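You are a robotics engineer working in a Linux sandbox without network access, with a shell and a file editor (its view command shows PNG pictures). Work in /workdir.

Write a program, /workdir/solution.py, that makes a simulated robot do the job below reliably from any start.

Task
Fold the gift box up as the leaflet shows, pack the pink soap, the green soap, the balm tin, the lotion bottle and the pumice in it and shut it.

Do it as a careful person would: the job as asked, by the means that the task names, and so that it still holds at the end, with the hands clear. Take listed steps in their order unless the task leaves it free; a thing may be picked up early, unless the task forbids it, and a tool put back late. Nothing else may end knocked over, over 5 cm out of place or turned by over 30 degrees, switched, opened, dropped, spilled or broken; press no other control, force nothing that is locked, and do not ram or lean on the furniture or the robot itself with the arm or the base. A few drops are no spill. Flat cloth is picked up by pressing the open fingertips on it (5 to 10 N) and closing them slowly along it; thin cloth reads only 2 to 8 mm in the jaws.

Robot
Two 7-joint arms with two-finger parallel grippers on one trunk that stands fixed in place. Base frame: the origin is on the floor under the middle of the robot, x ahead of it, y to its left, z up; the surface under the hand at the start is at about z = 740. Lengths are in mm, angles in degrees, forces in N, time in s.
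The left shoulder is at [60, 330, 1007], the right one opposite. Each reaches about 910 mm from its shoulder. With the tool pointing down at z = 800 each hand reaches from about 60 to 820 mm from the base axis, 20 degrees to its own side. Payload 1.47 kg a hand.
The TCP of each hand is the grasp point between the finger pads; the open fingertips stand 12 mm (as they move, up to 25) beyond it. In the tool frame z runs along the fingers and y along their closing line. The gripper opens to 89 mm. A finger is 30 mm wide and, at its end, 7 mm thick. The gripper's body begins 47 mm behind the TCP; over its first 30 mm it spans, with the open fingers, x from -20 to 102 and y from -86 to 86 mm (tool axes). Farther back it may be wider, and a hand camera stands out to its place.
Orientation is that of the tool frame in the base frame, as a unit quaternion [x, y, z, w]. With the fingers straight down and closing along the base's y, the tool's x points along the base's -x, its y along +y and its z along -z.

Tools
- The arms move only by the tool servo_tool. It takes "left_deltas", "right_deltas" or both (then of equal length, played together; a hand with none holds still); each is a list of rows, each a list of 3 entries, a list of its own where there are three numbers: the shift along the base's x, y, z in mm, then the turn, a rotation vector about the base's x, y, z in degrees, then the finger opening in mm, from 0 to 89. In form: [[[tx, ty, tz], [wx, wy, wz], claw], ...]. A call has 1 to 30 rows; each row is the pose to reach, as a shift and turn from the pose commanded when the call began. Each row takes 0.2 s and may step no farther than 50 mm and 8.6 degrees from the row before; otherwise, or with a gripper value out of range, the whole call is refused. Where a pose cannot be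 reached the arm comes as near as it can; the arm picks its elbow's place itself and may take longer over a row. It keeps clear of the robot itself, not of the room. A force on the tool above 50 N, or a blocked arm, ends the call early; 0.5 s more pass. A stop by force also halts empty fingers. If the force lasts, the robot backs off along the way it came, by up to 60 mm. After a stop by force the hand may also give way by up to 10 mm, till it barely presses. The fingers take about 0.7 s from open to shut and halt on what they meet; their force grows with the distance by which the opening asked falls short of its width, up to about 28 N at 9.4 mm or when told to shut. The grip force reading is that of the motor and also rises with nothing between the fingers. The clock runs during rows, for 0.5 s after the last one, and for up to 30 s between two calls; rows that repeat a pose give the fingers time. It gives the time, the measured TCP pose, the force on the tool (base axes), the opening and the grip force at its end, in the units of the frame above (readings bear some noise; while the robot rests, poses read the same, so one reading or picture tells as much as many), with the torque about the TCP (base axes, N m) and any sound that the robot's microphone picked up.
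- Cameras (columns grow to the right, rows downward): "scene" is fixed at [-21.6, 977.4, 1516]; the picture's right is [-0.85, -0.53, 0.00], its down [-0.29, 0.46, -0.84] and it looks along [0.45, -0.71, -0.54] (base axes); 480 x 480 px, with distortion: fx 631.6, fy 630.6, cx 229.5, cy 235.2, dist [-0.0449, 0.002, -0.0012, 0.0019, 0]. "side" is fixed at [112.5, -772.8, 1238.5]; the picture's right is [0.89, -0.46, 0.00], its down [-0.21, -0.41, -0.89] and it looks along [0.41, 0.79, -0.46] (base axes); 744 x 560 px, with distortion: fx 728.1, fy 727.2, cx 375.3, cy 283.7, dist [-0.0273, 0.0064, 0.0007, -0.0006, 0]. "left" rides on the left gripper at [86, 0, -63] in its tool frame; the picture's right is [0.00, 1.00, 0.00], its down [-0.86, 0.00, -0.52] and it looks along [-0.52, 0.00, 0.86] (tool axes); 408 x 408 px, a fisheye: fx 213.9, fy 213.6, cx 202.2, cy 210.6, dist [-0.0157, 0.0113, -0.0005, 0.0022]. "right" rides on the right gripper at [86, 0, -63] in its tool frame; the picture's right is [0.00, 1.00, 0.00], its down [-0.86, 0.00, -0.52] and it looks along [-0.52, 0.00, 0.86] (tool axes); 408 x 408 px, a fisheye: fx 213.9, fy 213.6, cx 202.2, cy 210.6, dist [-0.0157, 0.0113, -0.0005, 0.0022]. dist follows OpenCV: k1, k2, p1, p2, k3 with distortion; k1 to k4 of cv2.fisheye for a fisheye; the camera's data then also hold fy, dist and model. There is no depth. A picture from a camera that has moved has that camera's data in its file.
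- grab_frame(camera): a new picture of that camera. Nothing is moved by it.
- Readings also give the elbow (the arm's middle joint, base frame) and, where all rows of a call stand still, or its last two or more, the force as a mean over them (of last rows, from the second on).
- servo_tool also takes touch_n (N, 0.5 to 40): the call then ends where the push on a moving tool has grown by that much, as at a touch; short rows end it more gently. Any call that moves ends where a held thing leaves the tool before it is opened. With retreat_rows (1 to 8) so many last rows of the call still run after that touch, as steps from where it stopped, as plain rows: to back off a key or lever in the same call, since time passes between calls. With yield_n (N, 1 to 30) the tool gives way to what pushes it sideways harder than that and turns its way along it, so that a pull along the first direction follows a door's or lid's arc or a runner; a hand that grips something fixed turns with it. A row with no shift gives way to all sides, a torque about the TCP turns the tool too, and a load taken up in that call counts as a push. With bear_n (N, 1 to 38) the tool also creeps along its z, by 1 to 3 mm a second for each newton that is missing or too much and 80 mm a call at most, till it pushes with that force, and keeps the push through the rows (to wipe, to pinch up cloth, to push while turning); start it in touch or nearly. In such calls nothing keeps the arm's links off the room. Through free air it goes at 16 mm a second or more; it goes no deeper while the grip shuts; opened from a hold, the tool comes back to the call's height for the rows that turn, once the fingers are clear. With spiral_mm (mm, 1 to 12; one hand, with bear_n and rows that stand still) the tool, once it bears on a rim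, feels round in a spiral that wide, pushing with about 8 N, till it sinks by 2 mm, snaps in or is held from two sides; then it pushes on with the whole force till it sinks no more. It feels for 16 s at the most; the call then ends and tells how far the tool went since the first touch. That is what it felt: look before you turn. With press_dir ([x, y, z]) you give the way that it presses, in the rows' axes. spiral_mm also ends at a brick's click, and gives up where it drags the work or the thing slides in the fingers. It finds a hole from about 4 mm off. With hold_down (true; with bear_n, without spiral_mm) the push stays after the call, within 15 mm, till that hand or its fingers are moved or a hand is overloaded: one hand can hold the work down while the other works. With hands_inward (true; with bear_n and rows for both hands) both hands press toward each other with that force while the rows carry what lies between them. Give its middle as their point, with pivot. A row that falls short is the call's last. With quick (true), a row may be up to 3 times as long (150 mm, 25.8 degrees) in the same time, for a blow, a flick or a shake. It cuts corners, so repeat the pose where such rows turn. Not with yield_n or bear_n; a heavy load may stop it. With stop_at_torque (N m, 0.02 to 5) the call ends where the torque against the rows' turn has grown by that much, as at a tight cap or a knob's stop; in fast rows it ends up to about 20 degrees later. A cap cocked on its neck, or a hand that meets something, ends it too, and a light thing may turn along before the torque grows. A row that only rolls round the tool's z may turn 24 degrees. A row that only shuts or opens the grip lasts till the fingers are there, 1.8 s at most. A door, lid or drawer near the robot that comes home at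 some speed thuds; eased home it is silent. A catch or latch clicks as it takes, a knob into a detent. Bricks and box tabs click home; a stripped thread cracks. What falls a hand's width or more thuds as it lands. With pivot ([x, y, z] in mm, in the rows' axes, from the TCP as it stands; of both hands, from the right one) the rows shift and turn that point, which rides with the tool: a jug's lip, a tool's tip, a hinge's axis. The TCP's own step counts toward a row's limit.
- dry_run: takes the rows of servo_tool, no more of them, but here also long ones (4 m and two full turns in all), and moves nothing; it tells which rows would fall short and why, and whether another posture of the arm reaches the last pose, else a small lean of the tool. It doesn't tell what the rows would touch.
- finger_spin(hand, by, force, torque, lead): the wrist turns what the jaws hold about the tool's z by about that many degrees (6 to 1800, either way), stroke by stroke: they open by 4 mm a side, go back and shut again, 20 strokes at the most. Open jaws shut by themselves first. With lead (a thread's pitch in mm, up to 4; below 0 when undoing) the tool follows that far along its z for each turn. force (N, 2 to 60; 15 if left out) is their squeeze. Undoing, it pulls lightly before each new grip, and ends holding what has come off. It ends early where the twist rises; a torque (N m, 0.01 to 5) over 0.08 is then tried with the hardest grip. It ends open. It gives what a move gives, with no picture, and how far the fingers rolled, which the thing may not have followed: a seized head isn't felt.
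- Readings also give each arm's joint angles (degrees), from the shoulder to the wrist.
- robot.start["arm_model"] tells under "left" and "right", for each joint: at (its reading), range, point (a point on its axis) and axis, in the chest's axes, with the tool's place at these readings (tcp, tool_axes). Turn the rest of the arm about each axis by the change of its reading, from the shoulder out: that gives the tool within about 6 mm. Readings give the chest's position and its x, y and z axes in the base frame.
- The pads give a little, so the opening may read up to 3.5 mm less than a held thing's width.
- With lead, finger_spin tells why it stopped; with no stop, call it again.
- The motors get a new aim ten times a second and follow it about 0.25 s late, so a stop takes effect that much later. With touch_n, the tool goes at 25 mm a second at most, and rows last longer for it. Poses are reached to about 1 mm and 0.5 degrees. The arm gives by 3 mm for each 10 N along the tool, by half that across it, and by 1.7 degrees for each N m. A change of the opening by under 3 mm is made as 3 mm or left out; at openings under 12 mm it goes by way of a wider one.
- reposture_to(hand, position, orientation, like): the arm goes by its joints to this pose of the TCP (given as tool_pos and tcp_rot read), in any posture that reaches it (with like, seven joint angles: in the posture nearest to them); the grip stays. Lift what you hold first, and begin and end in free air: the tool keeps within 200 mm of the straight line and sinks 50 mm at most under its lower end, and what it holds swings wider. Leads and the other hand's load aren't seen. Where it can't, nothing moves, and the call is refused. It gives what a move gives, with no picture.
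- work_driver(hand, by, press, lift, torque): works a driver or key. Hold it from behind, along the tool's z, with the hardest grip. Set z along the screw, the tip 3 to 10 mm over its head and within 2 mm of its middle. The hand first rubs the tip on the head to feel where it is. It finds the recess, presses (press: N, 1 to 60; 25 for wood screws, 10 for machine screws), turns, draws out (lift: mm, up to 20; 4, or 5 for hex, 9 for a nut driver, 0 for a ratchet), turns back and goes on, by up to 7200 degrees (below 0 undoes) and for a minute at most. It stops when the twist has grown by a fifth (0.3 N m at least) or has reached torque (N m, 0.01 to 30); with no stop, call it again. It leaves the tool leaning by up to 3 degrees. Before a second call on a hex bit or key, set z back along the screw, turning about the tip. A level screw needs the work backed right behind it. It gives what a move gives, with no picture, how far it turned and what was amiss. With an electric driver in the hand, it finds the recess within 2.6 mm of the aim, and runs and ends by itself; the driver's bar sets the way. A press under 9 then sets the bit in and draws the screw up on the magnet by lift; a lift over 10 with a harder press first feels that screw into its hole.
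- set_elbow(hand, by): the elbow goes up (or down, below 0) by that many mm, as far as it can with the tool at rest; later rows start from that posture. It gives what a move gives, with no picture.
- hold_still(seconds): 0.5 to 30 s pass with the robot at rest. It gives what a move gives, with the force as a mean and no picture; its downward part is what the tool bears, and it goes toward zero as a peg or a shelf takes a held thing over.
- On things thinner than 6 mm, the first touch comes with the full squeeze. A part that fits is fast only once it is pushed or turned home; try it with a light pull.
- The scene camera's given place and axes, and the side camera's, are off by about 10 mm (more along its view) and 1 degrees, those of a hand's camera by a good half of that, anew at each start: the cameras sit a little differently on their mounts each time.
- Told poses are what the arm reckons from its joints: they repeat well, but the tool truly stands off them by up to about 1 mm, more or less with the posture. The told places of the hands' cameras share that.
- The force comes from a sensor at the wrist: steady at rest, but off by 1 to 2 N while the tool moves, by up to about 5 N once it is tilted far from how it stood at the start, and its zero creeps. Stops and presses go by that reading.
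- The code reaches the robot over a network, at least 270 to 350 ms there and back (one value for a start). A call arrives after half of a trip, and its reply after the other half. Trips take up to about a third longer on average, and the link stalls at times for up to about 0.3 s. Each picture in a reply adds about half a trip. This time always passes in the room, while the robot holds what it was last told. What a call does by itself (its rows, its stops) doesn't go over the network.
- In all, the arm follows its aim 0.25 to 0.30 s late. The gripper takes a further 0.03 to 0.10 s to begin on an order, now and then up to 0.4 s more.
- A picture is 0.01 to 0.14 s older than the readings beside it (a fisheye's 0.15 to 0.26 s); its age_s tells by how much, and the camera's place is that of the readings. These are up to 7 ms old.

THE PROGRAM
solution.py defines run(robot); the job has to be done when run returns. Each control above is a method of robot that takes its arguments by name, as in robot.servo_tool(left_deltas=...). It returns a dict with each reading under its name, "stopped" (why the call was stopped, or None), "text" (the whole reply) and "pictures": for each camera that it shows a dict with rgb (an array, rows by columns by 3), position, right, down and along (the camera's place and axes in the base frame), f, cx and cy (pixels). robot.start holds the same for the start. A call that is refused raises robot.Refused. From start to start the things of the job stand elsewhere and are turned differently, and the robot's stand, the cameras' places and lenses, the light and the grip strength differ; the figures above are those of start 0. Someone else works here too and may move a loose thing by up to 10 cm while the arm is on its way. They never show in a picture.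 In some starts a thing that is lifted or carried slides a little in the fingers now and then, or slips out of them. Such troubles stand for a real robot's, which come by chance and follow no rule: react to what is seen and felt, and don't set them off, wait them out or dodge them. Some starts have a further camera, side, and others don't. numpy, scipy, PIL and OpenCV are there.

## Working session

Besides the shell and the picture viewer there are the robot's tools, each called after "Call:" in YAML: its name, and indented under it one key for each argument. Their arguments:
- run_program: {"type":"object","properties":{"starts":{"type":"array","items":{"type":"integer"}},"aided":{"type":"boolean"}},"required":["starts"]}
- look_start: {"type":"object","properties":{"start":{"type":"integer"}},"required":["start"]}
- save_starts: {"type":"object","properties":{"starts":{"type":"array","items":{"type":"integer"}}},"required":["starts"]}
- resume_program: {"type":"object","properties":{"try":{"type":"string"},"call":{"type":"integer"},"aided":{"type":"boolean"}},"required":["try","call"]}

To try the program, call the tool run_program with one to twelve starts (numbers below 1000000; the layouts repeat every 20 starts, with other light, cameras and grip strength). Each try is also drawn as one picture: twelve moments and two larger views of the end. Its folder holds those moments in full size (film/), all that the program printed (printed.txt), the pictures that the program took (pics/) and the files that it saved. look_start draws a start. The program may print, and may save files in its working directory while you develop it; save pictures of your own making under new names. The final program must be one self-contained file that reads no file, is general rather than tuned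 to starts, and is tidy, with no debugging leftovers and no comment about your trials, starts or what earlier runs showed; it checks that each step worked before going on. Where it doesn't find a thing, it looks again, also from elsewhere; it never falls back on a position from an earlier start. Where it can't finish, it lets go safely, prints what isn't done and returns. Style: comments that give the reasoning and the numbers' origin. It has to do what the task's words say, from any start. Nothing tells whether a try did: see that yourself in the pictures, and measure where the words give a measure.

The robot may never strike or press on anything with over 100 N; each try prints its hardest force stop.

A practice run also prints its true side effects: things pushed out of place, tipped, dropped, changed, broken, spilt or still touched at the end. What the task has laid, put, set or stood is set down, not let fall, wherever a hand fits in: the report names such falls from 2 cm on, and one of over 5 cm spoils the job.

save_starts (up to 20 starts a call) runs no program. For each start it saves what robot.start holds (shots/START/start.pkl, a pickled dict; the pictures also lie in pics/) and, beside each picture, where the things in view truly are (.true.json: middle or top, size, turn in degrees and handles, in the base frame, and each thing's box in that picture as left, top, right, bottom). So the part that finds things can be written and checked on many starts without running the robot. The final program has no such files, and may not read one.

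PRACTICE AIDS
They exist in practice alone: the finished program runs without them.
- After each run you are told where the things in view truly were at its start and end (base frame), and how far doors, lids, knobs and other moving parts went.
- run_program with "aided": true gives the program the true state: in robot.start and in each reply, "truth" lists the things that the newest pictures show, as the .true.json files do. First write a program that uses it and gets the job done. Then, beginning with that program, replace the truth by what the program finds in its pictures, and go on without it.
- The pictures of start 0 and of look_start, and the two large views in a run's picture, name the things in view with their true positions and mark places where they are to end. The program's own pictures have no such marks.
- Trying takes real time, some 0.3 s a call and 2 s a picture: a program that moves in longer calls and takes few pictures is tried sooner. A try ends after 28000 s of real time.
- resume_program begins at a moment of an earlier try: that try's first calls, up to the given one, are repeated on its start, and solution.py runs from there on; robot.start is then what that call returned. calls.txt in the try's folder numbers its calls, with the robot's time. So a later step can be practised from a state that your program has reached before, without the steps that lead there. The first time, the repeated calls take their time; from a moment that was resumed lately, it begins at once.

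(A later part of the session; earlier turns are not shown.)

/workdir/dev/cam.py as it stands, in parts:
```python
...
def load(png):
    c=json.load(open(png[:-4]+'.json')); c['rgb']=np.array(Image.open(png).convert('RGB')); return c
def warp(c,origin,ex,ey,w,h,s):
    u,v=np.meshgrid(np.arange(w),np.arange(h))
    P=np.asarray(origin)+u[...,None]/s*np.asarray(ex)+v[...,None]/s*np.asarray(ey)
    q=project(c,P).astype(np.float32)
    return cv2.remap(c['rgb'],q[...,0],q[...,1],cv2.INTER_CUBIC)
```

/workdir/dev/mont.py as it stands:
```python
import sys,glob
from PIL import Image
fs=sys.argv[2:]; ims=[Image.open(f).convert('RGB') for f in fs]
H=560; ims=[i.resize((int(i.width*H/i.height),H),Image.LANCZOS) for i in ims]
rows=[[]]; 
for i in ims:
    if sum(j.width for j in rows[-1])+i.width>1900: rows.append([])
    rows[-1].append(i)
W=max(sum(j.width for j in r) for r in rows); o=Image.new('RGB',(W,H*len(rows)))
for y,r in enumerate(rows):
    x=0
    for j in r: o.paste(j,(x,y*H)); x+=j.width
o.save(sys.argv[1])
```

Call:
resume_program:
  try: "038_start0"
  call: 251
  aided: true

```text
start 0: the program ran to its end; ended at 703 s after 47 calls; force stops 0; side effects: none; picture: runs/042_start0/film.png
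truly, at the start (base frame, mm): gift box middle [453.0, 130.0, 741.0], turned -54.0 degrees; pink soap middle [478.0, -309.0, 759.0], turned -30.0 degrees; gift box inside top [454.0, 131.0, 743.0], turned -54.0 degrees; green soap middle [622.0, -300.0, 759.0], turned -30.0 degrees; balm tin middle [579.0, -373.0, 758.0], turned -30.0 degrees; lotion bottle middle [522.0, -242.0, 759.0], turned -30.0 degrees; pumice middle [566.0, -176.0, 759.0], turned -30.0 degrees; gift box right side middle [525.0, 33.0, 741.0], turned to 0.0 degrees (shut 90.0, open 0.0); gift box front wall middle [374.0, 72.0, 741.0], turned to -0.0 degrees (shut 90.0, open 0.0); gift box right front ear middle [444.0, -26.0, 741.0], turned to -0.0 degrees (shut 90.0, open 0.0); gift box wall top middle [352.0, 55.0, 741.0], turned to -0.0 degrees (shut 90.0, open 0.0); gift box inner wall middle [330.0, 39.0, 741.0], turned to -0.0 degrees (shut 90.0, open 0.0); gift box back wall middle [532.0, 188.0, 741.0], turned to -0.0 degrees (shut 90.0, open 0.0); gift box right back ear middle [603.0, 91.0, 741.0], turned to 0.0 degrees (shut 90.0, open 0.0); gift box left side middle [381.0, 227.0, 741.0], turned to 0.0 degrees (shut 90.0, open 0.0); gift box left front ear middle [301.0, 168.0, 741.0], turned to -0.0 degrees (shut 90.0, open 0.0)
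truly, at the end (base frame, mm): gift box middle [413.0, 172.0, 741.0], turned -91.0 degrees; pink soap middle [389.0, 229.0, 753.0], turned -1.0 degrees; gift box inside top [415.0, 172.0, 743.0], turned -91.0 degrees; green soap middle [388.0, 116.0, 753.0], turned -1.0 degrees; balm tin middle [450.0, 128.0, 752.0], turned -1.0 degrees; lotion bottle middle [448.0, 209.0, 753.0], turned -91.0 degrees; pumice middle [391.0, 173.0, 753.0], turned -1.0 degrees; gift box lid middle [418.0, 172.0, 789.0], turned to 90.3 degrees (shut 90.0, open 0.0); gift box wall top middle [342.0, 173.0, 790.0], turned to 78.9 degrees (shut 90.0, open 0.0); gift box lid flap middle [353.0, 173.0, 768.0], turned to 99.6 degrees (shut 90.0, open 0.0); gift box inner wall middle [346.0, 173.0, 767.0], turned to 100.1 degrees (shut 90.0, open 0.0); gift box front wall middle [339.0, 173.0, 766.0], turned to 89.5 degrees (shut 90.0, open 0.0); gift box left lid wing middle [416.0, 265.0, 770.0], turned to 87.8 degrees (shut 90.0, open 0.0); gift box right side middle [412.0, 75.0, 766.0], turned to 89.2 degrees (shut 90.0, open 0.0); gift box right lid wing middle [414.0, 79.0, 770.0], turned to 87.7 degrees (shut 90.0, open 0.0); gift box right front ear middle [342.0, 105.0, 766.0], turned to 89.6 degrees (shut 90.0, open 0.0)
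truly, parts that move: gift box right side turns from 90 (shut) to 0 (open) degrees: 0 at the start, 0 to 89.3 on the way, 89.2 at the end; gift box front wall turns from 90 (shut) to 0 (open) degrees: -0 at the start, -0 to 89.5 on the way, 89.5 at the end; gift box right front ear turns from 90 (shut) to 0 (open) degrees: -0 at the start, -0 to 89.6 on the way, 89.6 at the end; gift box wall top turns from 90 (shut) to 0 (open) degrees: -0 at the start, -0 to 78.9 on the way, 78.9 at the end; gift box inner wall turns from 90 (shut) to 0 (open) degrees: -0 at the start, -0 to 100.1 on the way, 100.1 at the end; gift box back wall turns from 90 (shut) to 0 (open) degrees: -0 at the start, -0 to 90.5 on the way, 90.5 at the end; gift box right back ear turns from 90 (shut) to 0 (open) degrees: 0 at the start, 0 to 90.1 on the way, 90.1 at the end; gift box left side turns from 90 (shut) to 0 (open) degrees: 0 at the start, 0 to 89.8 on the way, 89.6 at the end
173.0, 741.0] 0
  [24] lid 50 tip [-106.4  -36.4   92. ] F [-2.5 -0.2  0.4] bw=87.4 l=48.0 lf=99.6 llw=96.4 rlw=93.2 lbe=90.5 rbe=90.1 ls=89.7 rs=89.2 [417.0, 173.0, 741.0] 0
  [24] lid 50 tip [106.1 -35.2  93. ] F [4.4 1.5 1.1] bw=87.4 l=48.0 lf=99.6 llw=96.4 rlw=93.2 lbe=90.5 rbe=90.1 ls=89.7 rs=89.2 [417.0, 173.0, 741.0] 0
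  [25] lid 62 tip [-106.6  -47.9   71.6] F [-2.4  0.6 -0.4] bw=87.4 l=59.7 lf=99.6 llw=96.2 rlw=93.0 lbe=90.5 rbe=90.1 ls=89.7 rs=89.2 [414.0, 173.0, 741.0] 0
  [25] lid 62 tip [106.  -47.1  72.8] F [3.7 1.1 1.1] bw=87.4 l=59.7 lf=99.6 llw=96.2 rlw=93.0 lbe=90.5 rbe=90.1 ls=89.7 rs=89.2 [414.0, 173.0, 741.0] 0
  [28] loose tip [-111.3  -27.    71.2] F [ 0.4 -0.1 -0.2] bw=87.4 l=59.6 lf=99.6 llw=87.5 rlw=87.0 lbe=90.5 rbe=90.1 ls=89.7 rs=89.2 [414.0, 172.0, 741.0] 0
  [28] loose tip [111.2 -27.2  71.4] F [ 0.8  0.8 -0.3] bw=87.4 l=59.6 lf=99.6 llw=87.5 rlw=87.0 lbe=90.5 rbe=90.1 ls=89.7 rs=89.2 [414.0, 172.0, 741.0] 0
  [29] off tip [-139.9  -26.5   71.3] F [ 0.5  0.  -0.3] bw=87.4 l=59.6 lf=99.6 llw=87.5 rlw=87.0 lbe=90.5 rbe=90.1 ls=89.7 rs=89.2 [414.0, 172.0, 741.0] 0
  [29] off tip [139.5 -26.6  71.6] F [ 0.6  0.4 -0.5] bw=87.4 l=59.6 lf=99.6 llw=87.5 rlw=87.0 lbe=90.5 rbe=90.1 ls=89.7 rs=89.2 [414.0, 172.0, 741.0] 0
  [32] later tip [-139.6  -26.5   71.4] F [ 0.4  0.  -0.4] bw=87.4 l=59.6 lf=99.6 llw=87.5 rlw=87.0 lbe=90.5 rbe=90.1 ls=89.7 rs=89.2 [414.0, 172.0, 741.0] 0
  [37] lid 65 tip [-10.  -15.7 100.7] F [-0.2  1.6  1.1] bw=90.5 l=64.1 lf=99.6 llw=87.5 rlw=87.1 lbe=90.5 rbe=90.1 ls=89.7 rs=89.2 [413.0, 172.0, 741.0] 0
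  [38] lid 78 tip [ -9.6 -24.6  75.9] F [1.5 0.9 1.3] bw=90.5 l=77.4 lf=99.6 llw=87.6 rlw=87.4 lbe=90.5 rbe=90.1 ls=89.6 rs=89.2 [413.0, 172.0, 741.0] 0
  [39] lid 86 tip [ -9.4 -26.8  59.3] F [0.3 0.8 1. ] bw=90.5 l=85.7 lf=99.6 llw=87.7 rlw=87.5 lbe=90.5 rbe=90.1 ls=89.6 rs=89.2 [413.0, 172.0, 741.0] 0
  [40] lid 91 tip [ -9.4 -27.3  50.5] F [ 0.2 -0.6  3.1] bw=90.5 l=90.2 lf=99.6 llw=87.8 rlw=87.5 lbe=90.5 rbe=90.1 ls=89.6 rs=89.2 [413.0, 172.0, 741.0] 0
  [42] later tip [-10.1 -27.4 149.3] F [0.4 0.4 0. ] bw=90.5 l=90.3 lf=99.6 llw=87.8 rlw=87.7 lbe=90.5 rbe=90.1 ls=89.6 rs=89.2 [413.0, 172.0, 741.0] 0
  [44] later tip [-10.  -27.4 149.3] F [ 0.4  0.1 -0.5] bw=90.5 l=90.3 lf=99.6 llw=87.8 rlw=87.7 lbe=90.5 rbe=90.1 ls=89.6 rs=89.2 [413.0, 172.0, 741.0] 0
  [46] later tip [-10.  -27.4 149.3] F [ 0.5  0.1 -0.4] bw=90.5 l=90.3 lf=99.6 llw=87.8 rlw=87.7 lbe=90.5 rbe=90.1 ls=89.6 rs=89.2 [413.0, 172.0, 741.0] 0
```

```bash
cd /workdir; cat runs/042_start0/printed.txt | cut -c1-190 | head -20; cd runs/042_start0/pics; python3 /workdir/dev/mont.py /workdir/m.png $(ls *.png | tail -12)
```

```text
  [7] in tip [-110.2  173.1  112.5] F [-3.4 -0.5  0.9] bw=39.1 l=0.2 lf=99.6 llw=81.8 rlw=89.7 lbe=90.5 rbe=89.8 ls=89.8 rs=89.3 [363.0, 171.0, 741.0] 0
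  [7] in tip [110.8 174.1 111.6] F [ 5.5  1.1 -0.5] bw=39.1 l=0.2 lf=99.6 llw=81.8 rlw=89.7 lbe=90.5 rbe=89.8 ls=89.8 rs=89.3 [363.0, 171.0, 741.0] 0
  [8] squeeze tip [-107.9  172.8  112.7] F [-4.1 -0.8  0.8] bw=39.0 l=0.2 lf=99.6 llw=88.1 rlw=93.7 lbe=90.5 rbe=89.8 ls=89.8 rs=89.3 [363.0, 172.0, 742.0] 0
  [8] squeeze tip [108.8 174.7 111.8] F [ 5.7  1.  -0.3] bw=39.0 l=0.2 lf=99.6 llw=88.1 rlw=93.7 lbe=90.5 rbe=89.8 ls=89.8 rs=89.3 [363.0, 172.0, 742.0] 0
  [10] drag tip [-107.7  242.9  111.7] F [-3.5 -1.   0.1] bw=38.6 l=0.1 lf=99.6 llw=92.0 rlw=92.6 lbe=90.5 rbe=89.8 ls=89.8 rs=89.3 [431.0, 174.0, 742.0] 0
  [10] drag tip [107.6 244.  111.2] F [ 4.8  0.9 -0.3] bw=38.6 l=0.1 lf=99.6 llw=92.0 rlw=92.6 lbe=90.5 rbe=89.8 ls=89.8 rs=89.3 [431.0, 174.0, 742.0] 0
  [12] bw 55 tip [-107.9  137.   135.2] F [-3.7  0.7 -0.7] bw=54.1 l=0.9 lf=99.6 llw=93.0 rlw=92.0 lbe=90.5 rbe=89.8 ls=89.8 rs=89.3 [431.0, 174.0, 741.0] 0
  [12] bw 55 tip [106.9 138.2 135.6] F [4.6 0.  0.1] bw=54.1 l=0.9 lf=99.6 llw=93.0 rlw=92.0 lbe=90.5 rbe=89.8 ls=89.8 rs=89.3 [431.0, 174.0, 741.0] 0
  [13] bw 70 tip [-107.2  100.1  146.9] F [-3.4  0.2 -1.1] bw=66.3 l=3.1 lf=99.6 llw=93.8 rlw=91.5 lbe=90.5 rbe=89.8 ls=89.8 rs=89.3 [428.0, 173.0, 742.0] 0
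  [13] bw 70 tip [107.3 101.4 147.7] F [4.4 1.  0.2] bw=66.3 l=3.1 lf=99.6 llw=93.8 rlw=91.5 lbe=90.5 rbe=89.8 ls=89.8 rs=89.3 [428.0, 173.0, 742.0] 0
  [14] bw 80 tip [-107.    73.6  149.9] F [-3.5  0.4  0.4] bw=74.1 l=5.6 lf=99.6 llw=94.7 rlw=91.0 lbe=90.5 rbe=89.8 ls=89.8 rs=89.3 [427.0, 173.0, 741.0] 0
  [14] bw 80 tip [107.3  74.7 150.7] F [4.5 0.6 1.3] bw=74.1 l=5.6 lf=99.6 llw=94.7 rlw=91.0 lbe=90.5 rbe=89.8 ls=89.8 rs=89.3 [427.0, 173.0, 741.0] 0
  [15] bw 90 tip [-106.8   47.7  148. ] F [-4.   0.3  0.5] bw=81.9 l=8.2 lf=99.6 llw=95.5 rlw=92.1 lbe=90.5 rbe=89.8 ls=89.8 rs=89.3 [426.0, 173.0, 741.0] 0
  [15] bw 90 tip [106.7  48.4 149. ] F [5.1 0.7 0.9] bw=81.9 l=8.2 lf=99.6 llw=95.5 rlw=92.1 lbe=90.5 rbe=89.8 ls=89.8 rs=89.3 [426.0, 173.0, 741.0] 0
  [18] lid 10 tip [-106.6   27.3  142.1] F [-3.9  0.2  0.8] bw=87.4 l=11.6 lf=99.6 llw=96.2 rlw=92.6 lbe=90.5 rbe=89.8 ls=89.7 rs=89.2 [426.0, 173.0, 741.0] 0
  [18] lid 10 tip [106.4  28.4 143.3] F [5.1 0.3 1.5] bw=87.4 l=11.6 lf=99.6 llw=96.2 rlw=92.6 lbe=90.5 rbe=89.8 ls=89.7 rs=89.2 [426.0, 173.0, 741.0] 0
  [19] lid 20 tip [-106.2    8.3  132.8] F [-2.9  0.7  0.3] bw=87.4 l=18.2 lf=99.6 llw=96.5 rlw=91.8 lbe=90.5 rbe=90.1 ls=89.7 rs=89.2 [425.0, 173.0, 741.0] 0
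  [19] lid 20 tip [107.    9.2 133.7] F [4.1 1.4 0.3] bw=87.4 l=18.2 lf=99.6 llw=96.5 rlw=91.8 lbe=90.5 rbe=90.1 ls=89.7 rs=89.2 [425.0, 173.0, 741.0] 0
  [20] lid 30 tip [-106.5   -9.1  121.4] F [-3.2  0.7 -0.1] bw=87.4 l=28.2 lf=99.6 llw=96.6 rlw=92.2 lbe=90.5 rbe=90.1 ls=89.7 rs=89.2 [423.0, 173.0, 741.0] 0
  [20] lid 30 tip [106.3  -7.9 122.3] F [4.4 1.  0.6] bw=87.4 l=28.2 lf=99.6 llw=96.6 rlw=92.2 lbe=90.5 rbe=90.1 ls=89.7 rs=89.2 [423.0, 173.0, 741.0] 0
```

View /workdir/m.png

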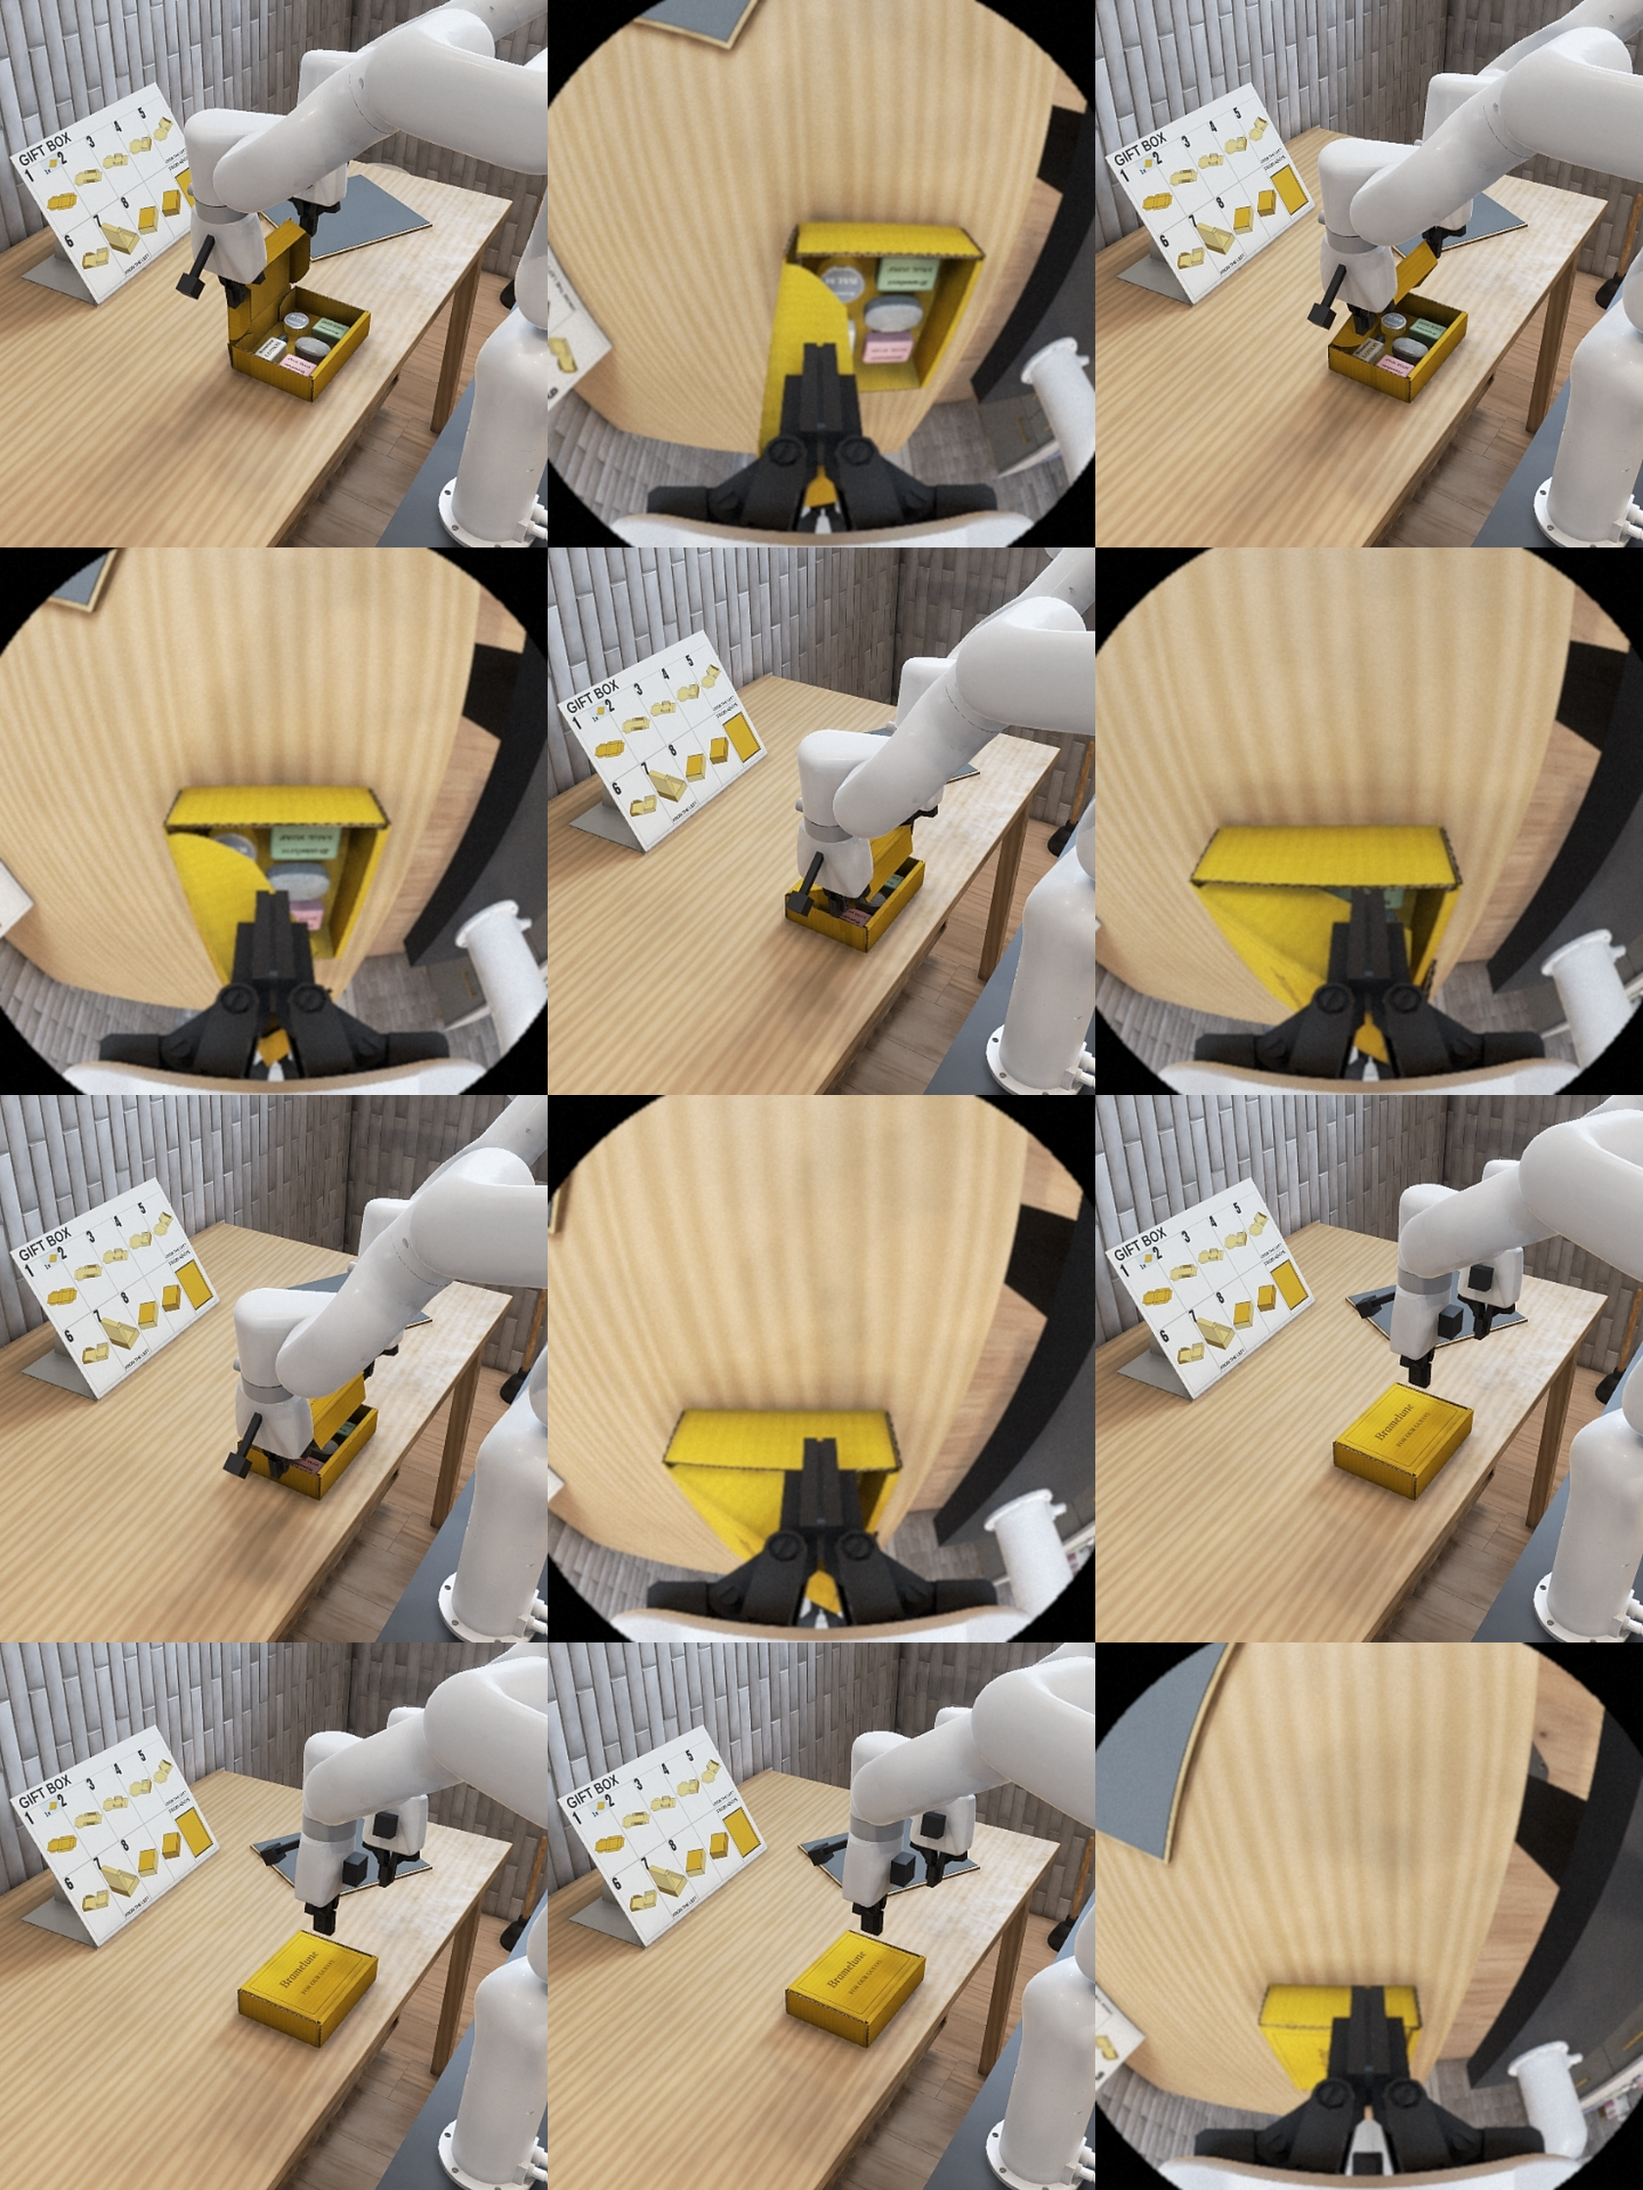

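```bash
cd /workdir; cat dev/e7.py dev/e8.py dev/e9.py dev/e10.py | head -150; cat runs/038_start0/calls.txt | awk 'NR%10==0' | head -30; nproc; free -g
```

```text
def run(robot):
    g=Rig(robot); g.look('left'); b=truebox(g); h='left'
    for z in (100,70,50,35,20,10):
        g.go(h,tcp(b.at(0,322,z),b.ori(90)),step=10); g.say(z,h); print(g.last['left_joint angles'],g.F('right'))
    fold_flap(g,'left',b,(0,260.2),90,40,172,dwell=5,push=14,part='lid flap,lid,back wall',near=True)
    fold_flap(g,'left',b,(-92,205),180,40,165,dwell=3,push=11,part='left lid wing,lid,back wall')
    g.by('left',Z*120); release(g,'right',120); g.angles()
    g.look('scene'); g.look('side'); g.look('left')
def run(robot):
    g=Rig(robot); g.look('left'); b=truebox(g); h='left'
    g.by(h,b.Y*60+Z*50,step=9); g.angles()
    fold_flap(g,'left',b,(-92,205),180,40,162,dwell=3,push=11,part='left lid wing,lid,back wall')
    g.by('left',Z*120); release(g,'right',120); g.angles(); b=truebox(g)
    g.go('left',b.at(-40,260,150),b.ori(90))
    R=b.ori(-20,35,-50)
    travel(g,'right',b.at(50,-68,66),R)
    g.by('right',-Z*20,touch_n=3,step=3)
    g.play({'right':[(None,None,None)]*8},bear_n=20,hold_down=True,press_dir=[0,0,-1],yield_n=1); state(g,b,'right','hold',BACK)
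    g.look('left')
    P=fold_flap(g,h,b,(0,73.6),90,187.5,90,push=7,rr=0.88,slow=(3,8,15,25,35,45,58),part='back wall,lid,lid flap',back=False)
    state(g,b,h,'up',BACK); g.look('scene'); g.look('side')
def refold(g,h,b,sx,final):
    sy=1; H=b.at(sx*96.5,72,14); R=b.ori(0 if sx>0 else 180)
    def P(a,gap=0):
        d=-sx*sind(a)*b.X+sy*cosd(a)*b.Y; n=sx*cosd(a)*b.X+sy*sind(a)*b.Y
        return H+d*34+n*(15+gap)
    travel(g,h,P(45),R,z=90)
    g.play({h:[(tcp(P(a),R),R,0) for a in np.linspace(45,final,12)]},step=9); state(g,b,h,'ear',BACK); wait(g,2)
    g.play({h:[(tcp(P(a),R),R,0) for a in np.linspace(final,60,8)]},step=9); state(g,b,h,'let go',BACK); g.by(h,Z*100)
def run(robot):
    g=Rig(robot); g.look('right'); b=truebox(g); h='right'
    hold(g,'right',b,40,-10,0,30,0,force=20); b=truebox(g)
    refold(g,'left',b,-1,162)
    release(g,'right',100); g.go('right',b.at(170,150,150),b.ori(0))
    hold(g,'left',b,-40,10,180,30,180,force=20)
    b=truebox(g); g.look('right')
    refold(g,'right',b,1,162)
    R=b.ori(90,8,90)
    travel(g,h,b.at(90,185,16),R,40,z=90); state(g,b,h,'over wing',BACK)
    g.go(h,None,None,0); state(g,b,h,'pinched',BACK)
    p0,R0=g.cmd[h]; H=b.at(0,73.6,2)
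    a0=0
    for a1 in (10,20,35,50,65,78,88):
        g.play({h:[(H+rot(b.X*a)@(p0-H),rot(b.X*a)@R0,0) for a in np.linspace(a0,a1,4)[1:]]},step=12); a0=a1
        state(g,b,h,f'{a1}',BACK); print('      ',g.last['right_joint angles'],g.last['right_torque'])
    wait(g,5)
    g.play({h:[(H+rot(b.X*a)@(p0-H),rot(b.X*a)@R0,0) for a in np.linspace(a0,50,7)[1:]]},step=12); state(g,b,h,'back',BACK)
    g.go(h,None,None,30); state(g,b,h,'open',BACK)
    g.by(h,-g.cmd[h][1][:,2]*60); state(g,b,h,'out',BACK)
    g.look('scene')
def pack(g,h,b,name,x,y,az,width):
    t=g.T[name]; c=np.array(t['centre']); arm=math.degrees(math.atan2(c[1]-SH[h][1],c[0]-SH[h][0]))
    a=min((t['yaw'],t['yaw']+180),key=lambda a:abs(wrap(a-arm-70)))
    R=ori(a); w=width+24
    travel(g,h,np.r_[c[:2],752],R,w,z=110); F0=g.F(h)
    g.go(h,None,None,width-10); g.say('grip '+name,h)
    g.by(h,Z*100); print('   weight',g.F(h)-F0,g.T[name]['centre'])
    R=b.ori(az); p=g.cmd[h][0]; q=tcp(b.at(x,y,18),R,width)
    g.play({h:[(np.r_[q[:2],p[2]],R,None),(q+Z*40,R,None),(q+Z*15,R,None),(q,R,None)]}); state(g,b,h,'over',[])
    g.by(h,-Z*16,touch_n=3,step=3); state(g,b,h,'down',[]); g.say('',h)
    g.go(h,None,None,width+6); state(g,b,h,'open',[]); g.by(h,Z*100); g.sync(h)
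    print('   ',name,b.local(g.T[name]['centre']),g.T[name]['yaw'],g.T[name]['tilt'],g.T['gift box']['centre'],g.T['gift box']['yaw'])
def run(robot):
    g=Rig(robot); g.look('right'); b=truebox(g); h='right'
    R=b.ori(90,8,90)
    travel(g,h,b.at(90,185,16),R,40,z=90); state(g,b,h,'over wing',BACK)
    g.go(h,None,None,0); state(g,b,h,'pinched',BACK)
    p0,R0=g.cmd[h]; H=b.at(0,73.6,1.5)
    a0=0
    for a1 in (35,65,80,89):
        g.play({h:[(H+rot(b.X*a)@(p0-H),rot(b.X*a)@R0,0) for a in np.linspace(a0,a1,6)[1:]]},step=12); a0=a1
        state(g,b,h,f'{a1}',BACK); print('      ',g.last['right_joint angles'],g.last['right_torque'])
    wait(g,8)
    g.play({h:[(H+rot(b.X*a)@(p0-H),rot(b.X*a)@R0,0) for a in np.linspace(a0,50,7)[1:]]},step=12); state(g,b,h,'back',BACK)
    g.go(h,None,None,30); state(g,b,h,'open',BACK)
    g.by(h,-g.cmd[h][1][:,2]*60); state(g,b,h,'out',BACK)
    release(g,'left',100); g.go('left',[450,480,950],ori(0))
    g.fly(h,[500,-200,950],ori(90)); g.look('right'); b=truebox(g)
    pack(g,h,b,'lotion bottle',-36,33,180,32)
    pack(g,h,b,'balm tin',46,35,-90,44)
    pack(g,h,b,'pink soap',-57,-24,-90,38)
    pack(g,h,b,'green soap',57,-24,-90,38)
    pack(g,h,b,'pumice',0,-22,-90,38)
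    g.by(h,Z*60); g.look('right'); g.look('scene')
10 25.0 s servo_tool
20 53.3 s servo_tool
30 119.4 s servo_tool
40 137.4 s servo_tool
50 163.2 s hold_still
60 189.4 s grab_frame
70 214.6 s servo_tool
80 227.9 s servo_tool
90 246.7 s servo_tool
100 269.1 s servo_tool
110 289.6 s grab_frame
120 303.4 s servo_tool
130 332.0 s servo_tool
140 349.3 s servo_tool
150 376.6 s servo_tool
160 400.6 s servo_tool
170 427.6 s servo_tool
180 443.6 s servo_tool
190 465.0 s servo_tool
200 491.4 s servo_tool
210 522.1 s servo_tool
220 544.2 s servo_tool
230 570.1 s servo_tool
240 595.3 s servo_tool
250 614.9 s grab_frame
2
               total        used        free      shared  buff/cache   available
Mem:               3           0           3           0           0           3
Swap:              0           0           0
```

```bash
cd /workdir
grep -l "slid" runs/*/printed.txt; for f in $(grep -l "slid " runs/*/printed.txt); do echo $f; grep -B4 -A2 "slid " $f | cut -c1-220; done; grep -n "slide(" dev/e*.py; cat dev/e5.py dev/e6.py | cut -c1-200
```

```text
runs/008_start0/printed.txt
runs/008_start0/printed.txt
[4] touch left t 11.2 p [493.4 159.  758.7] err [0. 0. 0.] F [-0.1, -0.1, 1.0] w 80.0 0.4 stopped in row 6 (left hand): the force 
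[5] press left t 12.3 p [493.5 158.6 758.3] err [ 0.1 -0.4  2.6] F [-1.6, -0.3, 5.9] w 80.8 2.4 
[6] slid left t 14.9 p [471.3 208.7 758.2] err [ 1.3 -1.3  2.5] F [1.3, -2.2, 5.2] w 80.8 3.0 
     {} [434.0, 158.0, 741.0] -58.0 0
[10] hold left t 25.0 p [407.  200.6 770.8] err [0. 0. 0.] F [-7.0, 1.5, 19.6] w 0.0 21.9 
def run(robot):
    g=Rig(robot); h='right'; g.look('right'); b=truebox(g); R=b.ori(-90)
    def still(h,n,**kw): g.play({h:[(None,None,None)]*n},**kw); state(g,b,h,str(kw)[:30],FRONT)
    X=25
    def go(L,step=5):
        g.play({h:[(tcp(b.at(X,Y,z),R),R,0) for Y,z in L]},step=step); state(g,b,h,L[-1],FRONT)
    go([(-91,59),(-75,64),(-55,71),(-36,62),(-22,55)])
    go([(-25,37),(-30,29)],3); go([(-37,23),(-44,18),(-50,15)],3); go([(-54,11),(-58,9)],2)
    still(h,8,bear_n=10,press_dir=(-b.Y).tolist())
    still(h,12,bear_n=20,press_dir=[0,0,-1],hold_down=True)
    g.sync('left'); RL=b.ori(90,35,180); R0=g.cmd['left'][1]
    g.play({'left':[(tcp(b.at(0,48,75),R0),R0,0),(tcp(b.at(-85,40,85),RL),RL,0),(tcp(b.at(-85,-70,85),RL),RL,0),(tcp(b.at(-78,-70,64),RL),RL,0)]},step=25); state(g,b,'left','above',FRONT)
    g.by('left',-Z*12,touch_n=3,step=3); state(g,b,'left','touch',FRONT)
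    for f in (12,20,30):
        still('left',8,bear_n=f,press_dir=[0,0,-1]); print(g.extra()); state(g,b,h,'worker',FRONT)
    g.look('side'); g.look('scene'); g.look('right')
    release(g,'left',30); state(g,b,h,'presser off',FRONT)
    g.sync(h); g.by(h,Z*4); g.by(h,b.Y*25+Z*10); state(g,b,h,'off',FRONT)
    g.look('right')
def run(robot):
    g=Rig(robot); g.look('right'); b=truebox(g)
    g.by('left',Z*100+np.array([60,100,0]))
    g.by('right',Z*90)
    goal=Box((365,170),-90)
    drag(g,'right',b,goal,96.5,0,-90)
    g.look('right'); b=truebox(g); print(b.c,b.yaw)
    g.go('right',[520,-150,900],ori(-90))
    g.fly('left',[560,200,900],ori(90)); g.look('left'); print(g.T.keys())
    for k,t in g.T.items():
        if 'lid' in k or 'wing' in k: print(t)
    hold(g,'left',b,-20,190,180,30,180,force=30)
    g.go('right',b.at(160,205,120),b.ori(0)); g.look('right'); print([t['name'] for t in g.last['truth']])
    P=fold_flap(g,'right',b,(91,205),0,41,130,part='right lid wing,lid,back wall',back=False)
    r=0.72*41
    for a0,a1 in((130,150),(150,160),(160,170)):
        g.play({'right':arc(P,r,a0,a1)},step=5); g.say(f'{a1}','right'); g.angles()
    wait(g,5)
    g.play({'right':arc(P,r,170,45)}); g.angles('let go')
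    g.look('scene'); g.look('side')
```

```bash
cd /workdir; cat t_sum.py; ls shots/3 shots/3/pics; python3 - <<'E'
import json,glob,pickle,numpy as np
for s in range(20):
    T={}
    for f in glob.glob(f'shots/{s}/pics/*.true.json'):
        d=json.load(open(f))
        for t in (d if isinstance(d,list) else d.get('things',d)): T[t['name']]=t
    st=pickle.load(open(f'shots/{s}/start.pkl','rb'))
    b=T['gift box']; m=T.get('gift box fittings board')
    print(s,b['centre'],b['yaw'],b['size'],'mat',m and (m['centre'],m['yaw'],m['size']),list(st['pictures']),st['left_tool_pos'],st['right_tool_pos'])
    print('     ',[(k[:4],T[k]['centre'][:2],T[k]['yaw'],T[k]['size']) for k in T if not k.startswith('gift')])
E
```

```text
import pickle, json, glob, numpy as np
for i in range(20):
    s=pickle.load(open(f'shots/{i}/start.pkl','rb'))
    T={}
    for f in glob.glob(f'shots/{i}/pics/*.true.json'):
        for t in json.load(open(f))['things']: T[t['name']]=t
    print('==',i,list(s['pictures']),s['left_tool_pos'],s['right_tool_pos'],s['chest position'], s['left_tcp_rot'], s['right_tcp_rot'])
    for n in ['gift box','gift box inside','pink soap','green soap','balm tin','lotion bottle','pumice']:
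        t=T.get(n)
        if t: print('  ',n,t.get('centre',t.get('top')),t['size'],t['yaw'])
    print('  others',[n for n in T if not n.startswith('gift box') and n not in ['pink soap','green soap','balm tin','lotion bottle','pumice']], len(T))
shots/3:
pics
start.pkl

shots/3/pics:
000_left.json
000_left.png
000_left.true.json
000_right.json
000_right.png
000_right.true.json
000_scene.json
000_scene.png
000_scene.true.json
000_side.json
000_side.png
000_side.true.json
0 [453.0, 130.0, 741.0] -54.0 [193.0, 148.0, 3.0] mat None ['scene', 'right', 'left', 'side'] [456.5, 77.0, 999.6] [420.9, -328.3, 1042.6]
      [('pink', [478.0, -309.0], -30.0, [56.0, 38.0, 20.0]), ('gree', [622.0, -300.0], -30.0, [56.0, 38.0, 20.0]), ('balm', [579.0, -373.0], -30.0, [44.0, 44.0, 19.0]), ('loti', [522.0, -242.0], -30.0, [74.0, 32.0, 21.0]), ('pumi', [566.0, -176.0], -30.0, [61.0, 38.0, 20.0])]
1 [415.0, 181.0, 741.0] -68.0 [193.0, 148.0, 3.0] mat ([502.0, -175.0, 744.0], -56.0, [270.0, 300.0, 9.0]) ['scene', 'right', 'left', 'side'] [433.2, 164.1, 1000.2] [415.8, -203.0, 1023.1]
      [('pink', [388.0, -167.0], -56.0, [56.0, 38.0, 20.0]), ('gree', [521.0, -222.0], -56.0, [56.0, 38.0, 20.0]), ('balm', [451.0, -270.0], -56.0, [44.0, 44.0, 19.0]), ('loti', [457.0, -127.0], -56.0, [74.0, 32.0, 21.0]), ('pumi', [526.0, -86.0], -56.0, [61.0, 38.0, 20.0])]
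2 [433.0, 160.0, 741.0] -115.0 [193.0, 148.0, 3.0] mat ([464.0, -289.0, 744.0], 173.0, [270.0, 300.0, 9.0]) ['scene', 'right', 'left', 'side'] [507.4, 94.4, 1003.8] [476.6, -289.0, 998.5]
      [('pink', [545.0, -208.0], 173.0, [56.0, 38.0, 20.0]), ('gree', [416.0, -273.0], 173.0, [56.0, 38.0, 20.0]), ('balm', [426.0, -188.0], 173.0, [44.0, 44.0, 19.0]), ('loti', [530.0, -287.0], 173.0, [74.0, 32.0, 21.0]), ('pumi', [515.0, -365.0], 173.0, [61.0, 38.0, 20.0])]
3 [479.0, 242.0, 741.0] -57.0 [193.0, 148.0, 3.0] mat ([491.0, -96.0, 744.0], 110.0, [270.0, 300.0, 9.0]) ['scene', 'right', 'left', 'side'] [421.0, 191.5, 1034.5] [432.0, -166.0, 1061.6]
      [('pink', [599.0, -132.0], 110.0, [56.0, 38.0, 20.0]), ('gree', [484.0, -45.0], 110.0, [56.0, 38.0, 20.0]), ('balm', [564.0, -17.0], 110.0, [44.0, 44.0, 19.0]), ('loti', [522.0, -154.0], 110.0, [74.0, 32.0, 21.0]), ('pumi', [445.0, -176.0], 110.0, [61.0, 38.0, 20.0])]
4 [478.0, 228.0, 741.0] -66.0 [193.0, 148.0, 3.0] mat ([528.0, -231.0, 744.0], -46.0, [270.0, 300.0, 9.0]) ['scene', 'right', 'left', 'side'] [442.4, 135.8, 1024.7] [395.5, -240.5, 1045.1]
      [('pink', [414.0, -244.0], -46.0, [56.0, 38.0, 20.0]), ('gree', [555.0, -274.0], -46.0, [56.0, 38.0, 20.0]), ('balm', [495.0, -333.0], -46.0, [44.0, 44.0, 19.0]), ('loti', [475.0, -192.0], -46.0, [74.0, 32.0, 21.0]), ('pumi', [536.0, -139.0], -46.0, [61.0, 38.0, 20.0])]
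5 [371.0, 322.0, 741.0] -73.0 [193.0, 148.0, 3.0] mat None ['scene', 'right', 'left', 'side'] [453.3, 282.1, 992.3] [368.6, -130.2, 1078.2]
      [('pink', [462.0, -200.0], 24.0, [56.0, 38.0, 20.0]), ('gree', [540.0, -79.0], 24.0, [56.0, 38.0, 20.0]), ('balm', [574.0, -156.0], 24.0, [44.0, 44.0, 19.0]), ('loti', [435.0, -125.0], 24.0, [74.0, 32.0, 21.0]), ('pumi', [407.0, -50.0], 24.0, [61.0, 38.0, 20.0])]
6 [478.0, 248.0, 741.0] -86.0 [193.0, 148.0, 3.0] mat ([431.0, -145.0, 744.0], 160.0, [270.0, 300.0, 9.0]) ['scene', 'right', 'left', 'side'] [424.6, 183.9, 1064.8] [461.1, -253.0, 1016.8]
      [('pink', [527.0, -84.0], 160.0, [56.0, 38.0, 20.0]), ('gree', [387.0, -119.0], 160.0, [56.0, 38.0, 20.0]), ('balm', [416.0, -39.0], 160.0, [44.0, 44.0, 19.0]), ('loti', [496.0, -158.0], 160.0, [74.0, 32.0, 21.0]), ('pumi', [464.0, -231.0], 160.0, [61.0, 38.0, 20.0])]
7 [484.0, 152.0, 741.0] -110.0 [193.0, 148.0, 3.0] mat ([520.0, -219.0, 744.0], 179.0, [270.0, 300.0, 9.0]) ['scene', 'right', 'left', 'side'] [443.4, 128.6, 1045.2] [598.9, -269.8, 1004.1]
      [('pink', [591.0, -130.0], 179.0, [56.0, 38.0, 20.0]), ('gree', [470.0, -208.0], 179.0, [56.0, 38.0, 20.0]), ('balm', [472.0, -123.0], 179.0, [44.0, 44.0, 19.0]), ('loti', [585.0, -209.0], 179.0, [74.0, 32.0, 21.0]), ('pumi', [579.0, -289.0], 179.0, [61.0, 38.0, 20.0])]
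8 [421.0, 260.0, 741.0] -81.0 [193.0, 148.0, 3.0] mat ([411.0, -177.0, 744.0], 54.0, [270.0, 300.0, 9.0]) ['scene', 'right', 'left', 'side'] [376.1, 109.3, 1077.1] [429.8, -172.1, 1047.8]
      [('pink', [443.0, -287.0], 54.0, [56.0, 38.0, 20.0]), ('gree', [448.0, -143.0], 54.0, [56.0, 38.0, 20.0]), ('balm', [517.0, -192.0], 54.0, [44.0, 44.0, 19.0]), ('loti', [381.0, -236.0], 54.0, [74.0, 32.0, 21.0]), ('pumi', [319.0, -185.0], 54.0, [61.0, 38.0, 20.0])]
9 [348.0, 236.0, 741.0] -42.0 [193.0, 148.0, 3.0] mat ([412.0, -252.0, 744.0], -38.0, [270.0, 300.0, 9.0]) ['scene', 'right', 'left', 'side'] [389.1, 46.3, 1051.5] [549.7, -330.2, 966.4]
      [('pink', [302.0, -280.0], -38.0, [56.0, 38.0, 20.0]), ('gree', [446.0, -290.0], -38.0, [56.0, 38.0, 20.0]), ('balm', [394.0, -357.0], -38.0, [44.0, 44.0, 19.0]), ('loti', [355.0, -220.0], -38.0, [74.0, 32.0, 21.0]), ('pumi', [408.0, -160.0], -38.0, [61.0, 38.0, 20.0])]
10 [479.0, 269.0, 741.0] -53.0 [193.0, 148.0, 3.0] mat None ['scene', 'right', 'left', 'side'] [470.8, 252.9, 986.4] [485.4, -228.8, 1001.8]
      [('pink', [522.0, -214.0], 21.0, [56.0, 38.0, 20.0]), ('gree', [605.0, -96.0], 21.0, [56.0, 38.0, 20.0]), ('balm', [636.0, -175.0], 21.0, [44.0, 44.0, 19.0]), ('loti', [498.0, -137.0], 21.0, [74.0, 32.0, 21.0]), ('pumi', [474.0, -61.0], 21.0, [61.0, 38.0, 20.0])]
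11 [366.0, 291.0, 741.0] -63.0 [193.0, 148.0, 3.0] mat ([441.0, -77.0, 744.0], -73.0, [270.0, 300.0, 9.0]) ['scene', 'right', 'left', 'side'] [397.0, 238.4, 1053.0] [443.0, -134.9, 1054.3]
      [('pink', [335.0, -36.0], -73.0, [56.0, 38.0, 20.0]), ('gree', [446.0, -128.0], -73.0, [56.0, 38.0, 20.0]), ('balm', [364.0, -152.0], -73.0, [44.0, 44.0, 19.0]), ('loti', [413.0, -18.0], -73.0, [74.0, 32.0, 21.0]), ('pumi', [491.0, 0.0], -73.0, [61.0, 38.0, 20.0])]
12 [462.0, 222.0, 741.0] 17.0 [193.0, 148.0, 3.0] mat None ['scene', 'right', 'left', 'side'] [427.4, 178.0, 1059.4] [343.1, -613.2, 1083.6]
      [('pink', [602.0, -85.0], -147.0, [56.0, 38.0, 20.0]), ('gree', [544.0, -218.0], -147.0, [56.0, 38.0, 20.0]), ('balm', [498.0, -146.0], -147.0, [44.0, 44.0, 19.0]), ('loti', [641.0, -155.0], -147.0, [74.0, 32.0, 21.0]), ('pumi', [680.0, -225.0], -147.0, [61.0, 38.0, 20.0])]
13 [401.0, 265.0, 741.0] -78.0 [193.0, 148.0, 3.0] mat ([417.0, -112.0, 744.0], -120.0, [270.0, 300.0, 9.0]) ['scene', 'right', 'left', 'side'] [419.4, 195.0, 1082.5] [560.6, -216.5, 981.5]
      [('pink', [374.0, -7.0], -120.0, [56.0, 38.0, 20.0]), ('gree', [384.0, -151.0], -120.0, [56.0, 38.0, 20.0]), ('balm', [310.0, -109.0], -120.0, [44.0, 44.0, 19.0]), ('loti', [441.0, -51.0], -120.0, [74.0, 32.0, 21.0]), ('pumi', [508.0, -94.0], -120.0, [61.0, 38.0, 20.0])]
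14 [475.0, 157.0, 741.0] -17.0 [193.0, 148.0, 3.0] mat ([501.0, -230.0, 744.0], -155.0, [270.0, 300.0, 9.0]) ['scene', 'right', 'left', 'side'] [452.3, 97.4, 1028.4] [484.4, -323.6, 1017.1]
      [('pink', [526.0, -119.0], -155.0, [56.0, 38.0, 20.0]), ('gree', [452.0, -242.0], -155.0, [56.0, 38.0, 20.0]), ('balm', [416.0, -165.0], -155.0, [44.0, 44.0, 19.0]), ('loti', [556.0, -193.0], -155.0, [74.0, 32.0, 21.0]), ('pumi', [585.0, -268.0], -155.0, [61.0, 38.0, 20.0])]
15 [431.0, 297.0, 741.0] -91.0 [193.0, 148.0, 3.0] mat ([446.0, -84.0, 744.0], -57.0, [270.0, 300.0, 9.0]) ['scene', 'right', 'left', 'side'] [392.0, 246.0, 1069.5] [438.5, -148.9, 1003.2]
      [('pink', [332.0, -74.0], -57.0, [56.0, 38.0, 20.0]), ('gree', [464.0, -131.0], -57.0, [56.0, 38.0, 20.0]), ('balm', [393.0, -177.0], -57.0, [44.0, 44.0, 19.0]), ('loti', [402.0, -34.0], -57.0, [74.0, 32.0, 21.0]), ('pumi', [472.0, 5.0], -57.0, [61.0, 38.0, 20.0])]
16 [439.0, 58.0, 741.0] -66.0 [193.0, 148.0, 3.0] mat ([464.0, -297.0, 744.0], 27.0, [270.0, 300.0, 9.0]) ['scene', 'right', 'left', 'side'] [390.8, -26.0, 1064.6] [402.2, -438.9, 1082.6]
      [('pink', [442.0, -409.0], 27.0, [56.0, 38.0, 20.0]), ('gree', [513.0, -284.0], 27.0, [56.0, 38.0, 20.0]), ('balm', [551.0, -360.0], 27.0, [44.0, 44.0, 19.0]), ('loti', [410.0, -335.0], 27.0, [74.0, 32.0, 21.0]), ('pumi', [379.0, -262.0], 27.0, [61.0, 38.0, 20.0])]
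17 [427.0, 86.0, 741.0] -62.0 [193.0, 148.0, 3.0] mat ([469.0, -272.0, 744.0], -109.0, [270.0, 300.0, 9.0]) ['scene', 'right', 'left', 'side'] [457.0, 70.3, 998.5] [416.7, -333.4, 1014.3]
      [('pink', [407.0, -176.0], -109.0, [56.0, 38.0, 20.0]), ('gree', [443.0, -316.0], -109.0, [56.0, 38.0, 20.0]), ('balm', [363.0, -288.0], -109.0, [44.0, 44.0, 19.0]), ('loti', [481.0, -207.0], -109.0, [74.0, 32.0, 21.0]), ('pumi', [555.0, -238.0], -109.0, [61.0, 38.0, 20.0])]
18 [435.0, 225.0, 741.0] -37.0 [193.0, 148.0, 3.0] mat ([472.0, -157.0, 744.0], -161.0, [270.0, 300.0, 9.0]) ['scene', 'right', 'left', 'side'] [435.2, 155.9, 1058.8] [425.3, -181.0, 1009.3]
      [('pink', [509.0, -49.0], -161.0, [56.0, 38.0, 20.0]), ('gree', [421.0, -164.0], -161.0, [56.0, 38.0, 20.0]), ('balm', [394.0, -84.0], -161.0, [44.0, 44.0, 19.0]), ('loti', [530.0, -127.0], -161.0, [74.0, 32.0, 21.0]), ('pumi', [551.0, -204.0], -161.0, [61.0, 38.0, 20.0])]
19 [452.0, 239.0, 741.0] -118.0 [193.0, 148.0, 3.0] mat ([489.0, -186.0, 744.0], 135.0, [270.0, 300.0, 9.0]) ['scene', 'right', 'left', 'side'] [366.0, 139.8, 1077.8] [546.1, -326.3, 1003.6]
      [('pink', [603.0, -171.0], 135.0, [56.0, 38.0, 20.0]), ('gree', [461.0, -143.0], 135.0, [56.0, 38.0, 20.0]), ('balm', [521.0, -83.0], 135.0, [44.0, 44.0, 19.0]), ('loti', [543.0, -225.0], 135.0, [74.0, 32.0, 21.0]), ('pumi', [483.0, -278.0], 135.0, [61.0, 38.0, 20.0])]
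```

```bash
cd /workdir; cat > dev/tops.py <<'E'
import sys; sys.path.insert(0,'/workdir/dev')
from cam import *
out=[]
for s in range(20):
    c=load(f'/workdir/shots/{s}/pics/000_scene.png')
    # top view: up = +x, left = +y
    sc=0.3; im=warp(c,[1150,850,740],[0,-1,0],[-1,0,0],int(1450*sc),int(1100*sc),sc).copy()
    for x in range(200,1101,200): cv2.line(im,(0,int((1150-x)*sc)),(im.shape[1],int((1150-x)*sc)),(255,0,0),1)
    for y in range(-400,801,200): cv2.line(im,(int((850-y)*sc),0),(int((850-y)*sc),im.shape[0]),(0,0,255) if y else (0,255,0),1)
    cv2.putText(im,str(s),(5,25),0,1,(255,255,255),2); out.append(im)
Image.fromarray(np.vstack([np.hstack(out[i:i+4]) for i in range(0,20,4)])).save('/workdir/m.png')
E
python3 dev/tops.py
```

```text
(no output)
```

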